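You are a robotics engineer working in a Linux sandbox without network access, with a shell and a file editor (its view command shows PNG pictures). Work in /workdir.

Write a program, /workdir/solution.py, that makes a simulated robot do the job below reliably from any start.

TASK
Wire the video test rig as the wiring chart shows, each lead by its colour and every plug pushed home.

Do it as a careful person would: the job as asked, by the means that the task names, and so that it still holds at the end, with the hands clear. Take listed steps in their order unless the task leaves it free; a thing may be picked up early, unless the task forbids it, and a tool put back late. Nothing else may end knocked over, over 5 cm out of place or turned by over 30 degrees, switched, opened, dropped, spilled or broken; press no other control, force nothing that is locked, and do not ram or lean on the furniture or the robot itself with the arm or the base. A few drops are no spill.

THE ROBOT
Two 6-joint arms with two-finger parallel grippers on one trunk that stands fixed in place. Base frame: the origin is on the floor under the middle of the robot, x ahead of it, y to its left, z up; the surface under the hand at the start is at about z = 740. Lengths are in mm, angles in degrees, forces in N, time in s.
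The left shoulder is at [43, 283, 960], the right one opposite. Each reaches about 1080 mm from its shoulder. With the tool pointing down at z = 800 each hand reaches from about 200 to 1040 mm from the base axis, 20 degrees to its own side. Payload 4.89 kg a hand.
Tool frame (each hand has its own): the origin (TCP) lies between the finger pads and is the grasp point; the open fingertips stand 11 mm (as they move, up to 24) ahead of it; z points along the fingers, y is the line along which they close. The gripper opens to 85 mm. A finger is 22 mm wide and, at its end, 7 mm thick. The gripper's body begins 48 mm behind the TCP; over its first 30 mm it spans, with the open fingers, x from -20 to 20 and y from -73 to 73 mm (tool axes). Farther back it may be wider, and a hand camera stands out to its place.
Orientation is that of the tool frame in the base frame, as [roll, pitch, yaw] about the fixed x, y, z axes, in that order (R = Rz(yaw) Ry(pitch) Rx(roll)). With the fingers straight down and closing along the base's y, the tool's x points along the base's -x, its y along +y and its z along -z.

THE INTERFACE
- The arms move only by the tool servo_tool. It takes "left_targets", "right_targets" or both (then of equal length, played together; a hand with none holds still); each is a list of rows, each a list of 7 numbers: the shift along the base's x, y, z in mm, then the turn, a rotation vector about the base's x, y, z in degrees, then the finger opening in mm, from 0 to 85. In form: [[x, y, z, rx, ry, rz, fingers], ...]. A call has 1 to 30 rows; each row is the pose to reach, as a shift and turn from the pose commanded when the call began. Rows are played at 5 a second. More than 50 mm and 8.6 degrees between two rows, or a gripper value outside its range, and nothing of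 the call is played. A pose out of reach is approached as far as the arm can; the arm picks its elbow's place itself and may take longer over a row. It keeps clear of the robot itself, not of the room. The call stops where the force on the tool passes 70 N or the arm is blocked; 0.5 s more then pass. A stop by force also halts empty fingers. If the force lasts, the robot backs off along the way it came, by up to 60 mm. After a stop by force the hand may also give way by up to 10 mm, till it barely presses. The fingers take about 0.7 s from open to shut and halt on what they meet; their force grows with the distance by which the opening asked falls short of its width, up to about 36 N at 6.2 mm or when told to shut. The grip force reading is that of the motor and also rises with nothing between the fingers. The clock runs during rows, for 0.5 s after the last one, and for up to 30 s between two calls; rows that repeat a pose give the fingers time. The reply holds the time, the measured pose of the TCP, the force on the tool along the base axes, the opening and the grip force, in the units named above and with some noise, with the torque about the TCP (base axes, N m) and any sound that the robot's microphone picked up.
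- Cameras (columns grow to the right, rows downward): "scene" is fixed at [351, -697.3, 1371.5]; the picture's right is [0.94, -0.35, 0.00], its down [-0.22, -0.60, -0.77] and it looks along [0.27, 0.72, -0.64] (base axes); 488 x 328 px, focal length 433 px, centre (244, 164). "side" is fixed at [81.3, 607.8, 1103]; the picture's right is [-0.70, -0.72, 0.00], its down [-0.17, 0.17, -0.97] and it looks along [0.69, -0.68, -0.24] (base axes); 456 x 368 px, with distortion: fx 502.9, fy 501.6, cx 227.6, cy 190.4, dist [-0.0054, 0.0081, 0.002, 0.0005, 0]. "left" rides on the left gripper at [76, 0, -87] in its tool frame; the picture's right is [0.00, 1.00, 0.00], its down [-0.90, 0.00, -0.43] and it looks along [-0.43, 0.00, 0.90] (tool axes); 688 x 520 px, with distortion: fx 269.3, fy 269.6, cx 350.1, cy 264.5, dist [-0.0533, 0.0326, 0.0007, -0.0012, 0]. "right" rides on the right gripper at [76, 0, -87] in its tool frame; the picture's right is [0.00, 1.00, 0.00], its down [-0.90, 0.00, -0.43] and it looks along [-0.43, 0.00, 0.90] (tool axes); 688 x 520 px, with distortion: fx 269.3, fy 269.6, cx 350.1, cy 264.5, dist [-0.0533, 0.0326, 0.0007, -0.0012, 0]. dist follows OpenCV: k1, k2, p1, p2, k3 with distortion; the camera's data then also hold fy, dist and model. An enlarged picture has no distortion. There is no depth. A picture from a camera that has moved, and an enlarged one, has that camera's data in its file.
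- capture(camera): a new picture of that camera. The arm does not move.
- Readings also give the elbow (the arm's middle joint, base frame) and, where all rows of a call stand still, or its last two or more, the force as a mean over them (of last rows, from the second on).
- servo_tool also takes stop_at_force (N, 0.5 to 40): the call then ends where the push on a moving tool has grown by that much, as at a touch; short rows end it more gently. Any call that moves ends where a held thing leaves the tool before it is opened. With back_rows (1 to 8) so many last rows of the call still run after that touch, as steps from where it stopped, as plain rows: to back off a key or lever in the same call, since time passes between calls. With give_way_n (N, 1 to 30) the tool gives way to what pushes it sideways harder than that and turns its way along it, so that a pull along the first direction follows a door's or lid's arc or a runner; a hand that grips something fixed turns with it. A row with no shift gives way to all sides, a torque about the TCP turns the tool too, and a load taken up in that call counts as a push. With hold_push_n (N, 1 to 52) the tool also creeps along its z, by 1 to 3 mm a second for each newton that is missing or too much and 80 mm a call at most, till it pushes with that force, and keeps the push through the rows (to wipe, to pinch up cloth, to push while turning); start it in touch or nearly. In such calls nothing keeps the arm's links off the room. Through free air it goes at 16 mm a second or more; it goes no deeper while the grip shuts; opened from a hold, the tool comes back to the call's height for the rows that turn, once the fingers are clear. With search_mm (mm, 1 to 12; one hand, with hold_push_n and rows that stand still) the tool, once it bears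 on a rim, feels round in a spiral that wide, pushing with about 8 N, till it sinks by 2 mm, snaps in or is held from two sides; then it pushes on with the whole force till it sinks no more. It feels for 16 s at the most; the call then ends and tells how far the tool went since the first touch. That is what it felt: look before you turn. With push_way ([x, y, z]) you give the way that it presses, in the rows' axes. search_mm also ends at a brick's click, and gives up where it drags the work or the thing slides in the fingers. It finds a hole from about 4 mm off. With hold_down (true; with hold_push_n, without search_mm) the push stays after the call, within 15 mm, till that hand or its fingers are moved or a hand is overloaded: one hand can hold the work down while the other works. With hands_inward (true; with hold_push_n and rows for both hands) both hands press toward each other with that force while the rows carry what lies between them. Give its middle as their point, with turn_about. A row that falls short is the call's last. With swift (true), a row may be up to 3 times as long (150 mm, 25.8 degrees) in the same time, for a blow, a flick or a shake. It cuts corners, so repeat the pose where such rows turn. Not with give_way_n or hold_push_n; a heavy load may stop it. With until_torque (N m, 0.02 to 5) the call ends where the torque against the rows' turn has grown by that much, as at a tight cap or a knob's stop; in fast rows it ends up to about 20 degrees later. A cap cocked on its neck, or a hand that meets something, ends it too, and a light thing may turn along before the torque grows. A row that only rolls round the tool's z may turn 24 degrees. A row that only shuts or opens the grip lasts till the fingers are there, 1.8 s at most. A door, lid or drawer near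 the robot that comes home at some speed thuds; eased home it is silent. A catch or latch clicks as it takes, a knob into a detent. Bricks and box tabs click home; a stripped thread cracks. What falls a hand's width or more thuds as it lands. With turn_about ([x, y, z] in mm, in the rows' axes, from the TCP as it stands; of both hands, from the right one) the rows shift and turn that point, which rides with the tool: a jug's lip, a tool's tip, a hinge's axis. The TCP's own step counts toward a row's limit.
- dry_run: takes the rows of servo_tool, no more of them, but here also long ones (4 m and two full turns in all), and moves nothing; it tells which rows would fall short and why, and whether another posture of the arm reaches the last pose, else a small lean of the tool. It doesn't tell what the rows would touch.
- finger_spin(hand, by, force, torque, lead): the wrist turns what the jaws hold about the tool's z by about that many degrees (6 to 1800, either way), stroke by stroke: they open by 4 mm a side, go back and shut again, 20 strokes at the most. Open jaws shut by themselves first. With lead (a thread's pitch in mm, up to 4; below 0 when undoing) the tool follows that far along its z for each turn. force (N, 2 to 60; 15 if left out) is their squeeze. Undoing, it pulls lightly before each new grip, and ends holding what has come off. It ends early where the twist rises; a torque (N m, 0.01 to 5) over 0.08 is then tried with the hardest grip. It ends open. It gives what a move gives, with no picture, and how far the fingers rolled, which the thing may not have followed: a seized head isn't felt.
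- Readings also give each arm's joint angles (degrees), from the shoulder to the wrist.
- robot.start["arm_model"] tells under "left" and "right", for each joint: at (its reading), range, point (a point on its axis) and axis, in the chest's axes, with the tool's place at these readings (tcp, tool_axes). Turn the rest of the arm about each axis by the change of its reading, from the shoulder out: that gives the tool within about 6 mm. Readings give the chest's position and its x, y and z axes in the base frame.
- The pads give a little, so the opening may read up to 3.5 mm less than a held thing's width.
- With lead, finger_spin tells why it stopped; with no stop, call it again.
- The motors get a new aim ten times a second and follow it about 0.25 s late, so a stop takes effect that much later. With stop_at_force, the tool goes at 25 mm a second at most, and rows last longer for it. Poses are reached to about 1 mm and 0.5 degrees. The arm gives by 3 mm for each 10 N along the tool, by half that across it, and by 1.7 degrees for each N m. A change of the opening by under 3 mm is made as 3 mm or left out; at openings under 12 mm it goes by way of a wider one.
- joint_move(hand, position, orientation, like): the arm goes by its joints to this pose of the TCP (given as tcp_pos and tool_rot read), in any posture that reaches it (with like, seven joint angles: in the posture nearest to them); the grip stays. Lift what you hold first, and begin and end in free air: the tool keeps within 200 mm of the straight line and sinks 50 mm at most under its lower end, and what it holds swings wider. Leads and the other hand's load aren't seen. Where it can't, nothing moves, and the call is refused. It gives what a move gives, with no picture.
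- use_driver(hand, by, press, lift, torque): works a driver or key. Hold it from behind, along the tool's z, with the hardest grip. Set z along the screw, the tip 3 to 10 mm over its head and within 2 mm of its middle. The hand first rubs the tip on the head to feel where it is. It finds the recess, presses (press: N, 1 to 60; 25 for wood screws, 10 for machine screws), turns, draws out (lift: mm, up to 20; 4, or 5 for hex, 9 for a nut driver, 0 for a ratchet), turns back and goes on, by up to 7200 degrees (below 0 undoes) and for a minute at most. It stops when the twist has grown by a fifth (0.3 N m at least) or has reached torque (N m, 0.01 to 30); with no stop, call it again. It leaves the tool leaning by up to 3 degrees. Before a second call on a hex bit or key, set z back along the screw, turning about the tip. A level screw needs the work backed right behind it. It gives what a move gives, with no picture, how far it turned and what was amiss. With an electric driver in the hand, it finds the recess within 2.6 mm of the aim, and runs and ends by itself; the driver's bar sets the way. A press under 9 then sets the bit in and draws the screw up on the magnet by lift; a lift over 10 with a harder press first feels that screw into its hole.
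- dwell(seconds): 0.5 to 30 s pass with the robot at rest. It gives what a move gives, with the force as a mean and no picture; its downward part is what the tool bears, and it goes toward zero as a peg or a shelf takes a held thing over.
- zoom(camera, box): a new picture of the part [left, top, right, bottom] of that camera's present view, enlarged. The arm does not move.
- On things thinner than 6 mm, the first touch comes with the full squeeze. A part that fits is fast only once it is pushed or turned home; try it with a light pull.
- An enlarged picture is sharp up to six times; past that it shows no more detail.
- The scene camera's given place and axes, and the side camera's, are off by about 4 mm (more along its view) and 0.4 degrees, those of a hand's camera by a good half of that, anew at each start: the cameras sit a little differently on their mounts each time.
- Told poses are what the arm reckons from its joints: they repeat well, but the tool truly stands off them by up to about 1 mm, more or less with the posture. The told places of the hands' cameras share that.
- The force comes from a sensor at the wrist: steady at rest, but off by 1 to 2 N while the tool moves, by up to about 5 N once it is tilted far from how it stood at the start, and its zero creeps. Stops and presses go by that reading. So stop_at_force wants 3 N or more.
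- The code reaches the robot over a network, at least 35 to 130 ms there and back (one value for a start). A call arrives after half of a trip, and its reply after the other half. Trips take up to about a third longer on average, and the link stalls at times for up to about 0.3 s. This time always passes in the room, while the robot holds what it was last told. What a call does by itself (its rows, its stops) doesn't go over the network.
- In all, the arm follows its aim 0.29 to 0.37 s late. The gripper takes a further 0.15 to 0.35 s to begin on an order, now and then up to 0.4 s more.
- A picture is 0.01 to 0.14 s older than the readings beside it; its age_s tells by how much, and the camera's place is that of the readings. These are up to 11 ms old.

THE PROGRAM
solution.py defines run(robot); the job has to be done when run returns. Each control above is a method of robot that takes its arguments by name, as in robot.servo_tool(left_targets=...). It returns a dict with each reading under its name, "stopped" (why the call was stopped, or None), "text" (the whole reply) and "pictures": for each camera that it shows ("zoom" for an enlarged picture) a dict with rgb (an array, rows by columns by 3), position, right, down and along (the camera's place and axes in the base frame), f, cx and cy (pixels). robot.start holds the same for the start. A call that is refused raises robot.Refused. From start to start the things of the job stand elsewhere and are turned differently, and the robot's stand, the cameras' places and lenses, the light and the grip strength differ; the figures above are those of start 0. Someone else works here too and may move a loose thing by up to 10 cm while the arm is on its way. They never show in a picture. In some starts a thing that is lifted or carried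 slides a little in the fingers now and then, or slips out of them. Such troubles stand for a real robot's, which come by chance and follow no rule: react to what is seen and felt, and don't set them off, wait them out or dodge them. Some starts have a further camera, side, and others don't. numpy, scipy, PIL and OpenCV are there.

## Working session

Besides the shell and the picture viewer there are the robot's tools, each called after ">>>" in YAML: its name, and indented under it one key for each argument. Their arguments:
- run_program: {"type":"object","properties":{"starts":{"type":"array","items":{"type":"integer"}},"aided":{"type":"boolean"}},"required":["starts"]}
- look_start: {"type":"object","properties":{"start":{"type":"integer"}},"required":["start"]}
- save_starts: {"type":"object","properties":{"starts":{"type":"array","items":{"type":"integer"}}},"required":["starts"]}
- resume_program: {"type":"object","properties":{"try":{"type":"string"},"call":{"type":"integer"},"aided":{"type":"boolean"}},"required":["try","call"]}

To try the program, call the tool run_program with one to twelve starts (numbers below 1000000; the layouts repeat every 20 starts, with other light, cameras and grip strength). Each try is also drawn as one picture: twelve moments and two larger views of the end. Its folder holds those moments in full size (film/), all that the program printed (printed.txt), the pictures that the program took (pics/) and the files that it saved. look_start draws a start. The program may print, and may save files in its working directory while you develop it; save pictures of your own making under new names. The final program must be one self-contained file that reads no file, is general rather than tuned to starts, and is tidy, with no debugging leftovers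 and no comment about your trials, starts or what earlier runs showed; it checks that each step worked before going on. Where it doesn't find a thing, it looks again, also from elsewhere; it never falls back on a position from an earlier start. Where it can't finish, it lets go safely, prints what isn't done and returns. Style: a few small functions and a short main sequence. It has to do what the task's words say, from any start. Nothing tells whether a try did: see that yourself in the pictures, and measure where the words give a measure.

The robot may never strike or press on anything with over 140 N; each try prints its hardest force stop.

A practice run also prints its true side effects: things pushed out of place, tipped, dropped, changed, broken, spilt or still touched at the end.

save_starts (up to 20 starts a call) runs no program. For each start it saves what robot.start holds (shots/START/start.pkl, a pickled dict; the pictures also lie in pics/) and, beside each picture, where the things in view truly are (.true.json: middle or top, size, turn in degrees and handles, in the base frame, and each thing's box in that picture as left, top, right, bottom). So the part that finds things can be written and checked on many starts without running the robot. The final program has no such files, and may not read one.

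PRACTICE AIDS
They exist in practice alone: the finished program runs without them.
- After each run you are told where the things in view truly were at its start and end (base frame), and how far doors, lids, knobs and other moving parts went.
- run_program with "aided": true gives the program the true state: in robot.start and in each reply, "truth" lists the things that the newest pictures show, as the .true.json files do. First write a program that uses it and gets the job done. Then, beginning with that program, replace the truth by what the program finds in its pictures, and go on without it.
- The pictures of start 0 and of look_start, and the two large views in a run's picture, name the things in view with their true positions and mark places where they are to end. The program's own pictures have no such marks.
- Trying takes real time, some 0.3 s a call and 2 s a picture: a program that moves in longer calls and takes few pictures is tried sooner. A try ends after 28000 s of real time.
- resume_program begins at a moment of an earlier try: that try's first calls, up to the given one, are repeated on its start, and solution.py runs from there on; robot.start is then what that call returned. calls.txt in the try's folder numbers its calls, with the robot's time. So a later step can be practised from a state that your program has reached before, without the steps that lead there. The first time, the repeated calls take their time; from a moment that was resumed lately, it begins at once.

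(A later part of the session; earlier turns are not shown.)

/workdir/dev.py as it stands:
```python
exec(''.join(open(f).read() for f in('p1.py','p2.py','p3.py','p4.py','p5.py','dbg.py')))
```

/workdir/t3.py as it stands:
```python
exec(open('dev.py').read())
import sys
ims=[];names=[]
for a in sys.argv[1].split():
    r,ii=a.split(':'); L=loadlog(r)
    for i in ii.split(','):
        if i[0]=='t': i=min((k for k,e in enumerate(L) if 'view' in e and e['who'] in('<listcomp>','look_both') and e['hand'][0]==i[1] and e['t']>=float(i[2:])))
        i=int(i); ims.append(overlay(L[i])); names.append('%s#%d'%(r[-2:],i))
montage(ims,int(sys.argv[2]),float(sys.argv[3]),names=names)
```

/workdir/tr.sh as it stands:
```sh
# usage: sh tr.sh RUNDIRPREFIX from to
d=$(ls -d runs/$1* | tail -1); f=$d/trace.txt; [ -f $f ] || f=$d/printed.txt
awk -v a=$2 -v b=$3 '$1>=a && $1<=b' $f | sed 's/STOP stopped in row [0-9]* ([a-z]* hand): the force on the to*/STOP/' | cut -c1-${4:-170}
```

>>> run_program:
  starts: [61,62,63,64,65,66,67,68,69,70]
  aided: true

```text
start 61: the program ran to its end; ended at 993 s after 501 calls; force stops 0; side effects: none; picture: runs/026_start61/film.png
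truly, at the start (base frame, mm): video lead middle [735.0, -7.0, 753.0]; jack plug middle [736.0, 225.0, 756.0], turned -68.0 degrees; jack plug middle [735.0, -239.0, 756.0], turned -14.0 degrees; audio lead middle [704.0, -152.0, 753.0]; jack plug middle [705.0, 79.0, 756.0], turned -70.0 degrees; jack plug middle [703.0, -385.0, 756.0], turned -48.0 degrees; video lead middle [673.0, -18.0, 753.0]; jack plug middle [674.0, 214.0, 756.0], turned -70.0 degrees; jack plug middle [673.0, -250.0, 756.0], turned -48.0 degrees; video lead middle [642.0, -138.0, 753.0]; jack plug middle [643.0, 94.0, 756.0], turned -67.0 degrees; jack plug middle [641.0, -370.0, 756.0], turned -25.0 degrees; audio lead middle [611.0, 0.0, 753.0]; jack plug middle [612.0, 232.0, 756.0], turned -39.0 degrees; jack plug middle [611.0, -232.0, 756.0], turned -19.0 degrees; video lead middle [580.0, -150.0, 753.0]
truly, at the end (base frame, mm): video lead middle [645.0, -93.0, 769.0]; jack plug middle [763.0, -12.0, 792.0], turned 63.0 degrees; jack plug middle [763.0, -177.0, 792.0], turned 165.0 degrees; audio lead middle [643.0, 137.0, 770.0]; jack plug middle [764.0, 186.0, 792.0], turned 71.0 degrees; jack plug middle [764.0, 84.0, 792.0], turned -157.0 degrees; video lead middle [644.0, -308.0, 768.0]; jack plug middle [763.0, -253.0, 792.0], turned -88.0 degrees; jack plug middle [762.0, -365.0, 792.0], turned -158.0 degrees; video lead middle [656.0, -79.0, 778.0]; jack plug middle [764.0, 52.0, 792.0], turned -30.0 degrees; jack plug middle [763.0, -209.0, 792.0], turned 116.0 degrees; audio lead middle [643.0, 176.0, 772.0]; jack plug middle [764.0, 230.0, 792.0], turned -128.0 degrees; jack plug middle [764.0, 116.0, 792.0], turned 15.0 degrees; video lead middle [642.0, -76.0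, 770.0]
snapped 14 max gap 1.9

start 62: the program ran to its end; ended at 1019 s after 504 calls; force stops 0; side effects: none; picture: runs/026_start62/film.png
truly, at the start (base frame, mm): video lead middle [679.0, 102.0, 753.0]; jack plug middle [678.0, 334.0, 756.0], turned -68.0 degrees; jack plug middle [680.0, -130.0, 756.0], turned -14.0 degrees; audio lead middle [649.0, -44.0, 753.0]; jack plug middle [648.0, 188.0, 756.0], turned -69.0 degrees; jack plug middle [649.0, -276.0, 756.0], turned -47.0 degrees; video lead middle [617.0, 90.0, 753.0]; jack plug middle [616.0, 322.0, 756.0], turned -69.0 degrees; jack plug middle [618.0, -142.0, 756.0], turned -47.0 degrees; video lead middle [586.0, -30.0, 753.0]; jack plug middle [586.0, 202.0, 756.0], turned -66.0 degrees; jack plug middle [587.0, -262.0, 756.0], turned -25.0 degrees; audio lead middle [555.0, 108.0, 753.0]; jack plug middle [554.0, 340.0, 756.0], turned -39.0 degrees; jack plug middle [556.0, -124.0, 756.0], turned -18.0 degrees; video lead middle [525.0, -42.0, 753.0]
truly, at the end (base frame, mm): video lead middle [589.0, 15.0, 769.0]; jack plug middle [707.0, 97.0, 792.0], turned 51.0 degrees; jack plug middle [708.0, -68.0, 792.0], turned 112.0 degrees; audio lead middle [586.0, 245.0, 770.0]; jack plug middle [707.0, 296.0, 792.0], turned 74.0 degrees; jack plug middle [707.0, 193.0, 792.0], turned 142.0 degrees; video lead middle [590.0, -201.0, 769.0]; jack plug middle [708.0, -144.0, 792.0], turned 73.0 degrees; jack plug middle [709.0, -256.0, 792.0], turned 95.0 degrees; video lead middle [600.0, 30.0, 778.0]; jack plug middle [707.0, 161.0, 792.0], turned -6.0 degrees; jack plug middle [708.0, -100.0, 792.0], turned 170.0 degrees; audio lead middle [586.0, 283.0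, 771.0]; jack plug middle [707.0, 340.0, 792.0], turned -107.0 degrees; jack plug middle [707.0, 225.0, 792.0], turned 42.0 degrees; video lead middle [587.0, 33.0, 770.0]
snapped 14 max gap 0.6

start 63: the program ran to its end; ended at 1019 s after 504 calls; force stops 0; side effects: none; picture: runs/026_start63/film.png
truly, at the start (base frame, mm): video lead middle [692.0, 198.0, 753.0]; jack plug middle [692.0, 430.0, 756.0], turned -59.0 degrees; jack plug middle [692.0, -34.0, 756.0], turned -20.0 degrees; audio lead middle [661.0, 52.0, 753.0]; jack plug middle [661.0, 284.0, 756.0], turned -62.0 degrees; jack plug middle [661.0, -180.0, 756.0], turned -53.0 degrees; video lead middle [630.0, 186.0, 753.0]; jack plug middle [630.0, 418.0, 756.0], turned -62.0 degrees; jack plug middle [630.0, -46.0, 756.0], turned -53.0 degrees; video lead middle [599.0, 66.0, 753.0]; jack plug middle [599.0, 298.0, 756.0], turned -63.0 degrees; jack plug middle [599.0, -166.0, 756.0], turned -32.0 degrees; audio lead middle [568.0, 204.0, 753.0]; jack plug middle [568.0, 436.0, 756.0], turned -40.0 degrees; jack plug middle [568.0, -28.0, 756.0], turned -24.0 degrees; video lead middle [537.0, 54.0, 753.0]
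truly, at the end (base frame, mm): video lead middle [602.0, 111.0, 769.0]; jack plug middle [720.0, 193.0, 792.0], turned 76.0 degrees; jack plug middle [720.0, 28.0, 792.0], turned 98.0 degrees; audio lead middle [600.0, 341.0, 770.0]; jack plug middle [720.0, 391.0, 792.0], turned 79.0 degrees; jack plug middle [720.0, 288.0, 792.0], turned -91.0 degrees; video lead middle [600.0, -102.0, 770.0]; jack plug middle [720.0, -48.0, 792.0], turned 46.0 degrees; jack plug middle [720.0, -160.0, 792.0], turned -173.0 degrees; video lead middle [613.0, 126.0, 778.0]; jack plug middle [720.0, 256.0, 792.0], turned -65.0 degrees; jack plug middle [720.0, -4.0, 792.0], turned 129.0 degrees; audio lead middle [600.0, 382.0, 771.0]; jack plug middle [720.0, 435.0, 792.0], turned 89.0 degrees; jack plug middle [720.0, 321.0, 792.0], turned -88.0 degrees; video lead middle [600.0, 130.0, 770.0]
snapped 14 max gap 1.3

start 64: the program ran to its end; ended at 1014 s after 503 calls; force stops 0; side effects: none; picture: runs/026_start64/film.png
truly, at the start (base frame, mm): video lead middle [787.0, 141.0, 753.0]; jack plug middle [785.0, 373.0, 756.0], turned -67.0 degrees; jack plug middle [788.0, -91.0, 756.0], turned -14.0 degrees; audio lead middle [756.0, -5.0, 753.0]; jack plug middle [755.0, 227.0, 756.0], turned -69.0 degrees; jack plug middle [758.0, -237.0, 756.0], turned -47.0 degrees; video lead middle [725.0, 129.0, 753.0]; jack plug middle [723.0, 361.0, 756.0], turned -69.0 degrees; jack plug middle [726.0, -103.0, 756.0], turned -47.0 degrees; video lead middle [694.0, 8.0, 753.0]; jack plug middle [693.0, 240.0, 756.0], turned -66.0 degrees; jack plug middle [696.0, -224.0, 756.0], turned -25.0 degrees; audio lead middle [663.0, 146.0, 753.0];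 jack plug middle [661.0, 378.0, 756.0], turned -39.0 degrees; jack plug middle [664.0, -86.0, 756.0], turned -18.0 degrees; video lead middle [632.0, -4.0, 753.0]
truly, at the end (base frame, mm): video lead middle [697.0, 54.0, 769.0]; jack plug middle [815.0, 135.0, 792.0], turned 24.0 degrees; jack plug middle [816.0, -29.0, 792.0], turned -174.0 degrees; audio lead middle [694.0, 283.0, 770.0]; jack plug middle [814.0, 334.0, 792.0], turned -40.0 degrees; jack plug middle [814.0, 231.0, 792.0], turned -89.0 degrees; video lead middle [696.0, -160.0, 770.0]; jack plug middle [816.0, -105.0, 792.0], turned -2.0 degrees; jack plug middle [817.0, -217.0, 792.0], turned -101.0 degrees; video lead middle [708.0, 68.0, 778.0]; jack plug middle [815.0, 199.0, 792.0], turned -32.0 degrees; jack plug middle [816.0, -60.0, 792.0], turned 149.0 degrees; audio lead middle [693.0, 324.0, 772.0]; jack plug middle [814.0, 378.0, 792.0], turned 121.0 degrees; jack plug middle [814.0, 263.0, 792.0], turned -88.0 degrees; video lead middle [694.0, 71.0, 770.0]
snapped 14 max gap 0.5

start 65: the program ran to its end; ended at 911 s after 442 calls; force stops 0; side effects: none; picture: runs/026_start65/film.png
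truly, at the start (base frame, mm): video lead middle [692.0, 148.0, 753.0]; jack plug middle [692.0, 380.0, 756.0], turned -59.0 degrees; jack plug middle [692.0, -84.0, 756.0], turned -20.0 degrees; audio lead middle [661.0, 2.0, 753.0]; jack plug middle [661.0, 234.0, 756.0], turned -62.0 degrees; jack plug middle [661.0, -230.0, 756.0], turned -53.0 degrees; video lead middle [630.0, 136.0, 753.0]; jack plug middle [630.0, 368.0, 756.0], turned -62.0 degrees; jack plug middle [630.0, -96.0, 756.0], turned -53.0 degrees; video lead middle [599.0, 16.0, 753.0]; jack plug middle [599.0, 248.0, 756.0], turned -63.0 degrees; jack plug middle [599.0, -216.0, 756.0], turned -32.0 degrees; audio lead middle [568.0, 154.0, 753.0]; jack plug middle [568.0, 386.0, 756.0], turned -40.0 degrees; jack plug middle [568.0, -78.0, 756.0], turned -24.0 degrees; video lead middle [537.0, 4.0, 753.0]
truly, at the end (base frame, mm): video lead middle [601.0, 62.0, 770.0]; jack plug middle [720.0, 143.0, 792.0], turned -90.0 degrees; jack plug middle [721.0, -22.0, 792.0], turned -90.0 degrees; audio lead middle [600.0, 292.0, 770.0]; jack plug middle [720.0, 342.0, 792.0], turned 11.0 degrees; jack plug middle [720.0, 239.0, 792.0], turned -148.0 degrees; video lead middle [600.0, -152.0, 770.0]; jack plug middle [721.0, -97.0, 792.0], turned 44.0 degrees; jack plug middle [720.0, -210.0, 792.0], turned 104.0 degrees; video lead middle [613.0, 76.0, 778.0]; jack plug middle [720.0, 207.0, 792.0], turned -31.0 degrees; jack plug middle [721.0, -53.0, 792.0], turned 129.0 degrees; audio lead middle [599.0, 331.0, 771.0]; jack plug middle [720.0, 386.0, 792.0], turned 134.0 degrees; jack plug middle [720.0, 271.0, 792.0], turned -118.0 degrees; video lead middle [599.0, 79.0, 771.0]
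snapped 14 max gap 2.3

start 66: the program ran to its end; ended at 2148 s after 971 calls; force stops 1, the hardest at 83 N; side effects: none; picture: runs/026_start66/film.png
truly, at the start (base frame, mm): video lead middle [677.0, -7.0, 753.0]; jack plug middle [679.0, 225.0, 756.0], turned -68.0 degrees; jack plug middle [676.0, -239.0, 756.0], turned -14.0 degrees; audio lead middle [645.0, -152.0, 753.0]; jack plug middle [647.0, 79.0, 756.0], turned -70.0 degrees; jack plug middle [644.0, -385.0, 756.0], turned -48.0 degrees; video lead middle [615.0, -18.0, 753.0]; jack plug middle [617.0, 214.0, 756.0], turned -70.0 degrees; jack plug middle [614.0, -250.0, 756.0], turned -48.0 degrees; video lead middle [583.0, -138.0, 753.0]; jack plug middle [585.0, 94.0, 756.0], turned -67.0 degrees; jack plug middle [582.0, -370.0, 756.0], turned -25.0 degrees; audio lead middle [554.0, 0.0, 753.0]; jack plug middle [555.0, 232.0, 756.0], turned -40.0 degrees; jack plug middle [552.0, -232.0, 756.0], turned -19.0 degrees; video lead middle [521.0, -150.0, 753.0]
truly, at the end (base frame, mm): video lead middle [591.0, -88.0, 765.0]; jack plug middle [705.0, -12.0, 791.0], turned 82.0 degrees; jack plug middle [704.0, -177.0, 791.0], turned 123.0 degrees; audio lead middle [627.0, -69.0, 786.0]; jack plug middle [561.0, -87.0, 758.0], turned 17.0 degrees; jack plug middle [706.0, 83.0, 791.0], turned -94.0 degrees; video lead middle [615.0, -209.0, 778.0]; jack plug middle [704.0, -253.0, 791.0], turned -91.0 degrees; jack plug middle [672.0, -337.0, 791.0], turned 50.0 degrees; video lead middle [599.0, -77.0, 770.0]; jack plug middle [706.0, 51.0, 791.0], turned 53.0 degrees; jack plug middle [704.0, -209.0, 791.0], turned 163.0 degrees; audio lead middle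 [558.0, -138.0, 769.0]; jack plug middle [525.0, 3.0, 756.0], turned 92.0 degrees; jack plug middle [596.0, -247.0, 764.0], turned 54.0 degrees; video lead middle [591.0, -59.0, 768.0]
snapped 11 max gap inf
Not done: one white plug is not home in its socket.
Not done: one orange plug is not home in its socket.
Not done: one white plug is not home in its socket.
Not done: one purple plug is not home in its socket.

start 67: the program ran to its end; ended at 1502 s after 689 calls; force stops 0; side effects: none; picture: runs/026_start67/film.png
truly, at the start (base frame, mm): video lead middle [728.0, 193.0, 753.0]; jack plug middle [730.0, 425.0, 756.0], turned -68.0 degrees; jack plug middle [725.0, -39.0, 756.0], turned -15.0 degrees; audio lead middle [695.0, 48.0, 753.0]; jack plug middle [697.0, 279.0, 756.0], turned -70.0 degrees; jack plug middle [692.0, -185.0, 756.0], turned -48.0 degrees; video lead middle [665.0, 182.0, 753.0]; jack plug middle [668.0, 414.0, 756.0], turned -70.0 degrees; jack plug middle [663.0, -50.0, 756.0], turned -48.0 degrees; video lead middle [633.0, 62.0, 753.0]; jack plug middle [636.0, 294.0, 756.0], turned -67.0 degrees; jack plug middle [631.0, -170.0, 756.0], turned -26.0 degrees; audio lead middle [604.0, 200.0, 753.0]; jack plug middle [606.0, 432.0, 756.0], turned -40.0 degrees; jack plug middle [601.0, -32.0, 756.0], turned -19.0 degrees; video lead middle [571.0, 51.0, 753.0]
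truly, at the end (base frame, mm): video lead middle [630.0, 113.0, 769.0]; jack plug middle [756.0, 187.0, 792.0], turned 32.0 degrees; jack plug middle [740.0, 46.0, 792.0], turned -102.0 degrees; audio lead middle [637.0, 338.0, 770.0]; jack plug middle [758.0, 386.0, 792.0], turned 72.0 degrees; jack plug middle [757.0, 283.0, 792.0], turned -92.0 degrees; video lead middle [661.0, 9.0, 790.0]; jack plug middle [723.0, -28.0, 792.0], turned 77.0 degrees; jack plug middle [737.0, -129.0, 792.0], turned -109.0 degrees; video lead middle [633.0, 144.0, 775.0]; jack plug middle [757.0, 251.0, 792.0], turned 30.0 degrees; jack plug middle [733.0, 15.0, 792.0], turned 176.0 degrees; audio lead middle [578.0, 202.0, 763.0]; jack plug middle [639.0, 335.0, 756.0], turned -122.0 degrees; jack plug middle [525.0, 91.0, 762.0], turned 36.0 degrees; video lead middle [634.0, 135.0, 771.0]
snapped 12 max gap inf
Not done: one white plug is not home in its socket.
Not done: one white plug is not home in its socket.
Not done: one yellow plug is not home in its socket.
Not done: one green plug is not home in its socket.
Not done: one blue plug is not home in its socket.
Not done: one red plug is not home in its socket.
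Not done: one purple plug is not home in its socket.
Not done: one purple plug is not home in its socket.

start 68: the program ran to its end; ended at 957 s after 463 calls; force stops 0; side effects: none; picture: runs/026_start68/film.png
truly, at the start (base frame, mm): video lead middle [689.0, 192.0, 753.0]; jack plug middle [692.0, 424.0, 756.0], turned -69.0 degrees; jack plug middle [685.0, -40.0, 756.0], turned -15.0 degrees; audio lead middle [656.0, 46.0, 753.0]; jack plug middle [659.0, 278.0, 756.0], turned -70.0 degrees; jack plug middle [652.0, -186.0, 756.0], turned -48.0 degrees; video lead middle [627.0, 181.0, 753.0]; jack plug middle [630.0, 413.0, 756.0], turned -70.0 degrees; jack plug middle [623.0, -51.0, 756.0], turned -48.0 degrees; video lead middle [594.0, 61.0, 753.0]; jack plug middle [597.0, 293.0, 756.0], turned -68.0 degrees; jack plug middle [590.0, -171.0, 756.0], turned -26.0 degrees; audio lead middle [565.0, 200.0, 753.0]; jack plug middle [568.0, 431.0, 756.0], turned -40.0 degrees; jack plug middle [561.0, -32.0, 756.0], turned -19.0 degrees; video lead middle [532.0, 50.0, 753.0]
truly, at the end (base frame, mm): video lead middle [597.0, 106.0, 769.0]; jack plug middle [717.0, 185.0, 792.0], turned 68.0 degrees; jack plug middle [715.0, 21.0, 792.0], turned 108.0 degrees; audio lead middle [599.0, 337.0, 771.0]; jack plug middle [720.0, 384.0, 792.0], turned 69.0 degrees; jack plug middle [719.0, 281.0, 792.0], turned -93.0 degrees; video lead middle [592.0, -107.0, 770.0]; jack plug middle [713.0, -55.0, 792.0], turned 32.0 degrees; jack plug middle [712.0, -167.0, 792.0], turned 122.0 degrees; video lead middle [609.0, 120.0, 778.0]; jack plug middle [718.0, 249.0, 792.0], turned 17.0 degrees; jack plug middle [714.0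, -11.0, 792.0], turned 119.0 degrees; audio lead middle [599.0, 376.0, 772.0]; jack plug middle [721.0, 428.0, 792.0], turned 103.0 degrees; jack plug middle [719.0, 313.0, 792.0], turned -89.0 degrees; video lead middle [595.0, 124.0, 770.0]
snapped 14 max gap 2.9

start 69: the program ran to its end; ended at 1111 s after 529 calls; force stops 0; side effects: none; picture: runs/026_start69/film.png
truly, at the start (base frame, mm): video lead middle [679.0, 56.0, 753.0]; jack plug middle [683.0, 288.0, 756.0], turned -150.0 degrees; jack plug middle [676.0, -176.0, 756.0], turned 1.0 degrees; audio lead middle [646.0, -90.0, 753.0]; jack plug middle [649.0, 142.0, 756.0], turned -151.0 degrees; jack plug middle [642.0, -322.0, 756.0], turned -5.0 degrees; video lead middle [617.0, 45.0, 753.0]; jack plug middle [620.0, 277.0, 756.0], turned -150.0 degrees; jack plug middle [613.0, -187.0, 756.0], turned -3.0 degrees; video lead middle [584.0, -75.0, 753.0]; jack plug middle [588.0, 157.0, 756.0], turned -146.0 degrees; jack plug middle [581.0, -307.0, 756.0], turned -5.0 degrees; audio lead middle [555.0, 64.0, 753.0]; jack plug middle [559.0, 296.0, 756.0], turned -144.0 degrees; jack plug middle [552.0, -168.0, 756.0], turned -3.0 degrees; video lead middle [522.0, -86.0, 753.0]
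truly, at the end (base frame, mm): video lead middle [587.0, -33.0, 770.0]; jack plug middle [707.0, 48.0, 792.0], turned -66.0 degrees; jack plug middle [705.0, -115.0, 792.0], turned -97.0 degrees; audio lead middle [612.0, 228.0, 768.0]; jack plug middle [708.0, 247.0, 792.0], turned 62.0 degrees; jack plug middle [708.0, 144.0, 792.0], turned -138.0 degrees; video lead middle [602.0, -204.0, 767.0]; jack plug middle [704.0, -191.0, 792.0], turned 74.0 degrees; jack plug middle [703.0, -303.0, 792.0], turned -164.0 degrees; video lead middle [598.0, -22.0, 778.0]; jack plug middle [707.0, 112.0, 792.0], turned -10.0 degrees; jack plug middle [705.0, -147.0, 792.0], turned -125.0 degrees; audio lead middle [574.0, 179.0, 762.0]; jack plug middle [650.0, 68.0, 756.0], turned 95.0 degrees; jack plug middle [708.0, 291.0, 792.0], turned -29.0 degrees; video lead middle [585.0, -11.0, 771.0]
snapped 13 max gap inf
Not done: one white plug is not home in its socket.

start 70: the program ran to its end; ended at 1129 s after 539 calls; force stops 0; side effects: none; picture: runs/026_start70/film.png
truly, at the start (base frame, mm): video lead middle [703.0, 68.0, 753.0]; jack plug middle [542.0, 235.0, 756.0], turned -24.0 degrees; jack plug middle [863.0, -100.0, 756.0], turned 30.0 degrees; audio lead middle [781.0, -59.0, 753.0]; jack plug middle [620.0, 108.0, 756.0], turned -26.0 degrees; jack plug middle [942.0, -226.0, 756.0], turned -4.0 degrees; video lead middle [666.0, 16.0, 753.0]; jack plug middle [505.0, 183.0, 756.0], turned -26.0 degrees; jack plug middle [827.0, -151.0, 756.0], turned -4.0 degrees; video lead middle [727.0, -92.0, 753.0]; jack plug middle [566.0, 75.0, 756.0], turned -23.0 degrees; jack plug middle [888.0, -259.0, 756.0], turned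 19.0 degrees; audio lead middle [609.0, -14.0, 753.0]; jack plug middle [448.0, 153.0, 756.0], turned 5.0 degrees; jack plug middle [770.0, -181.0, 756.0], turned 25.0 degrees; video lead middle [690.0, -144.0, 753.0]
truly, at the end (base frame, mm): video lead middle [695.0, -54.0, 770.0]; jack plug middle [727.0, 83.0, 792.0], turned 123.0 degrees; jack plug middle [841.0, -36.0, 792.0], turned -155.0 degrees; audio lead middle [537.0, 107.0, 770.0]; jack plug middle [589.0, 227.0, 792.0], turned 112.0 degrees; jack plug middle [661.0, 152.0, 792.0], turned -64.0 degrees; video lead middle [845.0, -214.0, 770.0]; jack plug middle [894.0, -90.0, 792.0], turned -45.0 degrees; jack plug middle [971.0, -171.0, 792.0], turned -70.0 degrees; video lead middle [696.0, -40.0, 778.0]; jack plug middle [683.0, 129.0, 792.0], turned 93.0 degrees; jack plug middle [864.0, -59.0, 792.0], turned -95.0 degrees; audio lead middle [510.0, 134.0, 772.0]; jack plug middle [559.0, 258.0, 792.0], turned -105.0 degrees; jack plug middle [639.0, 175.0, 792.0], turned 27.0 degrees; video lead middle [684.0, -47.0, 771.0]
snapped 14 max gap 1.8
```

```bash
cd /workdir; python stats4.py 026 420
```

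```text
026_start61
    30 blue: T30 F(r,carry0 0.9) !carry T100 @-65,306,5/95 @-68,-182,6/-90 * *
    389 red: T389 F(l,carry0 0.9) !carry T451 @-131,167,6/88 @-132,-318,5/-91 SLIP !carry T516 @-130,168,7/90 @-133,-318,6/-92 * *
    715 purple: T715 F(l,carry0 0.9) !carry T781 @-105,281,6/88 @-102,-200,6/-80 * *
026_start62
    135 yellow: T135 F(l,carry1 0.3) !carry T202 @-193,158,5/86 @-196,-330,4/-91 * *
    305 green: T305 F(r,carry0 0.9) !carry T368 @-224,302,5/90 @-226,-184,6/-91 * *
    667 purple: T667 F(l,carry0 0.8) !carry T736 @-105,284,7/89 @-103,-199,3/-80 * *
    847 white: T847 F(l,carry0 0.9) !carry T914 @-168,307,6/88 @-165,-179,7/-84 * *
026_start63
    136 yellow: T136 F(r,carry1 0.9) !carry T205 @-188,166,5/63 @-197,-285,8/-106 * *
    400 red: T400 F(l,carry0 0.5) !carry T462 @-136,167,6/89 @-132,-319,10/-90 * *
    563 orange: T563 F(l,carry0 0.7) !carry T630 @-90,156,7/92 @-65,-331,7/-78 * *
    846 white: T846 F(l,carry0 0.6) !carry T910 @-169,297,7/86 @-164,-180,7/-77 * *
026_start64
    31 blue: T31 !pick T106 @-57,310,6/56 @-50,-124,6/-93 !pick T183 @-57,311,6/53 @-55,-102,6/-73 * *
    474 red: T474 F(l,carry0 0.7) !carry T537 @-137,167,6/89 @-134,-318,7/-92 * *
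    635 orange: T635 F(l,carry0 0.7) !carry T701 @-94,154,7/92 @-70,-333,7/-90 * *
026_start65
    141 yellow: T141 F(l,carry0 0.7) !carry T205 @-195,152,6/89 @-193,-331,5/-82 * *
    410 red: T410 F(r,carry1 0.1) !carry T478 @-132,174,6/92 @-140,-312,6/-88 * *
026_start66
    33 blue: T33 F(r,carry0 0.5) !carry T107 @-64,306,6/90 @-66,-184,7/-89 * *
    511 orange: T511 !pick !pick T550 @-108,76,7/53 !pick @-55,-156,8/35 T634 @-109,97,7/71 !pick @-55,-158,8/47 T701 @-118,72,37/-109 !pick @-55,-159,9/52 T767 @-119,68,5/-109 !pick @-55,-161,7/60 T834 @-54,-161,5/62 F(r,carry1 0.9) !carry T902 @-107,-240,8/32 * T989 @-0,150,41/-0 !pick
    1013 purple: T1013 F(r,carry1 0.8) !carry T1090 @-89,296,6/88 @-176,-163,5/-93 !pick T1163 @-90,311,6/116 @-170,-135,8/-90 pull !carry T1243 @-90,313,6/116 @-176,-135,6/-94 pull !carry T1351 @-81,320,7/121 @-183,-137,8/-117 * *
    1471 white: T1471 !pick T1537 @-193,79,5/55 @-21,-255,8/-3 pull !carry T1634 @-194,80,7/55 @-21,-252,5/-6 !pick T1704 @-181,77,7/20 @-71,-196,6/-2 !carry T1796 @-181,75,6/13 @-82,-191,4/8 !carry T1890 @-181,73,6/9 @-89,-181,6/22 !carry T1984 @-180,72,7/6 @-111,-183,18/-1 F(r,carry0 0.7) !carry T2059 @-180,71,6/5 @-109,-179,19/1 !carry
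026_start67
    136 yellow: T136 pull F(r,carry0 0.9) !carry T200 @-197,162,6/85 @-192,-322,4/-90 * *
    401 red: T401 F(l,carry1 0.4) !carry T468 @-159,143,5/80 @-132,-327,6/-100 * *
    783 white: T783 pull !carry T863 @-115,203,5/47 @-223,-74,7/132 pull !carry T949 @-114,202,5/39 @-220,-73,6/-167 pull !carry T1042 @-118,201,6/10 @-247,-68,6/-166 pull !carry T1132 @-118,201,6/3 @-250,-64,6/-168 pull !carry T1223 @-118,202,6/-2 @-251,-62,4/-172 F(l,carry0 1.0) !carry T1304 @-120,195,7/-7 @-249,-60,4/-176 pull !carry T1400 @-120,194,7/-20 @-248,-58,6/-146 pull !carry
026_start68
    138 yellow: T138 F(r,carry1 0.6) !carry T208 @-190,170,6/74 @-198,-309,6/-99 * *
    407 red: T407 F(l,carry0 0.9) !carry T471 @-133,168,6/89 @-132,-319,6/-91 * *
    677 purple: T677 F(r,carry0 0.5) !carry T745 @-100,299,8/85 @-101,-186,7/-89 * *
026_start69
    31 blue: T31 F(r,carry1 1.0) !carry T113 @-51,325,5/66 @-173,-121,7/-91 * *
    514 orange: T514 F(r,carry0 0.9) !carry T583 @-84,164,8/76 @-75,-315,5/-93 * *
    809 white: T809 * T886 @-183,-79,10/-97 F(l,carry1 0.9) !carry T948 @-1,296,42/1 !pick T974 @-0,296,43/1 !pick T1000 @-0,295,42/0 !pick T1027 @-1,296,43/1 !pick T1054 @-3,295,40/1 !pick T1080 @-3,295,40/0 !pick
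026_start70
    32 blue: T32 SLIP !pick T109 @-51,253,8/80 @-81,-197,6/-123 * *
    219 yellow: T219 F(r,carry1 0.3) !carry T287 @-192,165,8/86 @-194,-320,6/-89 * *
    497 red: T497 F(r,carry0 0.6) !carry T561 @-130,176,8/92 @-133,-311,7/-91 * *
    661 orange: T661 F(l,carry1 0.8) !carry T737 @-178,120,7/70 @-69,-330,7/-80 * *
    959 white: T959 SLIP !carry T1019 @-161,316,6/91 @-165,-167,7/-91 * *
```

```bash
cd /workdir; f() { sh tr.sh $1 $2 $3 190 | grep -v "again\|take\|ring"; echo; }; f 026_start66 395 552; grep -n "STOP!" runs/026_start66/trace.txt | cut -c1-220;  f 026_start64 31 106
```

```text
  397 insert right green
  400    #184 held green c0.47 d[-1.1  0.1  0.1] a[ 0.2  0.  -2.4]
  408    enter r tip [ 8.7 -0.1 -0.4] F[-0.4  0.2 -0.4] g12.7 STOP
  412    press_home r tip [14.2  0.1 -0.6] F[-0.7 -0.6 -1.5] g12.7 STOP heard: snap
  416 wire red
  422 pick red left
  423    #197,199 plug red c0.53 a[89.5 -0.  -0.2] at [-132.7  174.5    6.6]
  423    plan [-21.9  -0. ] [ 0. 14.] clear 39.4 cords 5.1 | [-21.9  -0. ] [ 0. 14.] clear 39.4 cords 5.1 |
  433    set_down l [-132.8  153.    26.2] F[0.2 0.2 2.2] g21.6 STOP
  435 pick red right
  437    #204,206 plug red c0.54 a[-90.1   0.    1.3] at [-133.6 -317.1    8.5]
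  437    plan [-21.9  -0. ] [ 0. 14.] clear 68.4 cords 99.0 | [-21.9  -0. ] [ 0. 14.] clear 68.4 cords 99.0 |
  447    set_down r [-132.9 -295.5   26.1] F[0.9 0.4 1.1] g21.6 STOP
  449 carry True
  472 insert right red
  475    #217 held red c0.48 d[ 0.  -0.  -0.1] a[ 0.  -0.   0.6]
  483    enter r tip [ 8.8 -0.1 -0.1] F[-0.1 -0.4 -0.3] g12.7 STOP
  487    press_home r tip [14.1  0.  -0.4] F[-1.5 -0.9  0.4] g12.7 STOP heard: snap
  492 insert left red
  496    #229 held red c0.48 d[ 0.4 -0.2 -0.2] a[-0.1  0.   0.8]
  504    enter l tip [ 9.9 -0.1 -0.5] F[-0.1 -0.4 -0.8] g12.7 STOP
  508    press_home l tip [15.3 -0.2 -0.6] F[-2.4  0.2  1.4] g12.7 STOP heard: snap
  511 wire orange
  516 pick orange left
  518    #242,244 plug orange c0.46 a[52.8 -0.   0.7] at [-108.4   75.7    6.4]
  518    plan [-56.3  -0. ] [ 0. 25.] clear 54.3 cords -1.9 | [-21.9  -0. ] [ 0. 14.] clear 37.4 cords -10.5 |
  527    set_down l [-144.5   27.1   36.5] F[0.2 0.3 2.7] g22.1 STOP
  530   -> pick None
  530 pick orange right
  532    #250,252 plug orange c0.54 a[34.9  0.2 -6.7] at [ -55.3 -155.9    5.9]
  532    plan [-21.3  -0. ] [ 0. 14.] clear 18.4 cords 5.1 | [-21.3  -0. ] [ 0. 14.] clear 18.4 cords 5.1 |
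  534    MOVE SHORT in <genexpr> {'right': array([ 27.9, 119.3,  59.2])}
  535    MOVE SHORT in <genexpr> {'right': array([ 21.7, 113.7, 122.7])}
  536    set_down r [-54.5 -56.5 192.6] F[ 0.9  0.6 -0.2] g21.6 
  539   -> pick None

339: 1669    pick r [ -41.7 -264.6  172.3] F[-17.1  -7.5  37.3] g24.0 STOP! stopped in row 5 (right hand): the force on the tool passed its limit at 83 stops so far: 1, the hardest at 83 N
   31 wire blue
   39 pick blue left
   40    #22,24 plug blue c0.51 a[89.4 -0.  -2.1] at [-39.7 306.3   5.6]
   40    plan [-17.    8.2] [-16.  -0.] clear 3.8 cords 99.0 | [-22.4  25.4] [-3. 14.] clear 4.0 cords 99.0 |
   50    set_down l [-48.3 288.8  27.5] F[-0.7 -0.2  0.5] g21.7 STOP
   53    set_down l [-64.9 284.5  26.7] F[0.5 0.4 0.5] g21.7 STOP
   54 pick blue right
   56    #31,33 plug blue c0.56 a[-90.5   0.   -0.1] at [ -40.7 -185.2    8.1]
   56    plan [-17.   -8.2] [16.  0.] clear 4.5 cords 1.5 | [-21.9 -25.4] [ 3. 14.] clear 3.8 cords -3.1 |
   65    set_down r [ -48.5 -168.5   28.4] F[ 0.   0.1 -0.2] g22.4 STOP
   67    close_on r [ -63.5 -161.3   36.1] F[ 4.5  1.  15.1] g23.6 
   67    MOVE SHORT in close_on {'right': array([2.4, 1.8, 8.4])}
   68    set_down r [ -63.2 -160.5   36.3] F[ 2.3 -0.3  3.1] g22.8 STOP
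   70    close_on r [ -63.3 -160.    39.6] F[2.1 0.5 7.9] g0.0 
   74   -> pick None
   84 put_down
   90    set_down l [-64.7 285.5  27. ] F[0.4 0.8 0.6] g12.9 STOP
```

```bash
cd /workdir; python t3.py "026_start66:tl395,tr395,tl511,tr511 026_start67:tl783,tr783 026_start69:tl809,tr809,tr690" 3 0.62
```

```text
(no output)
```

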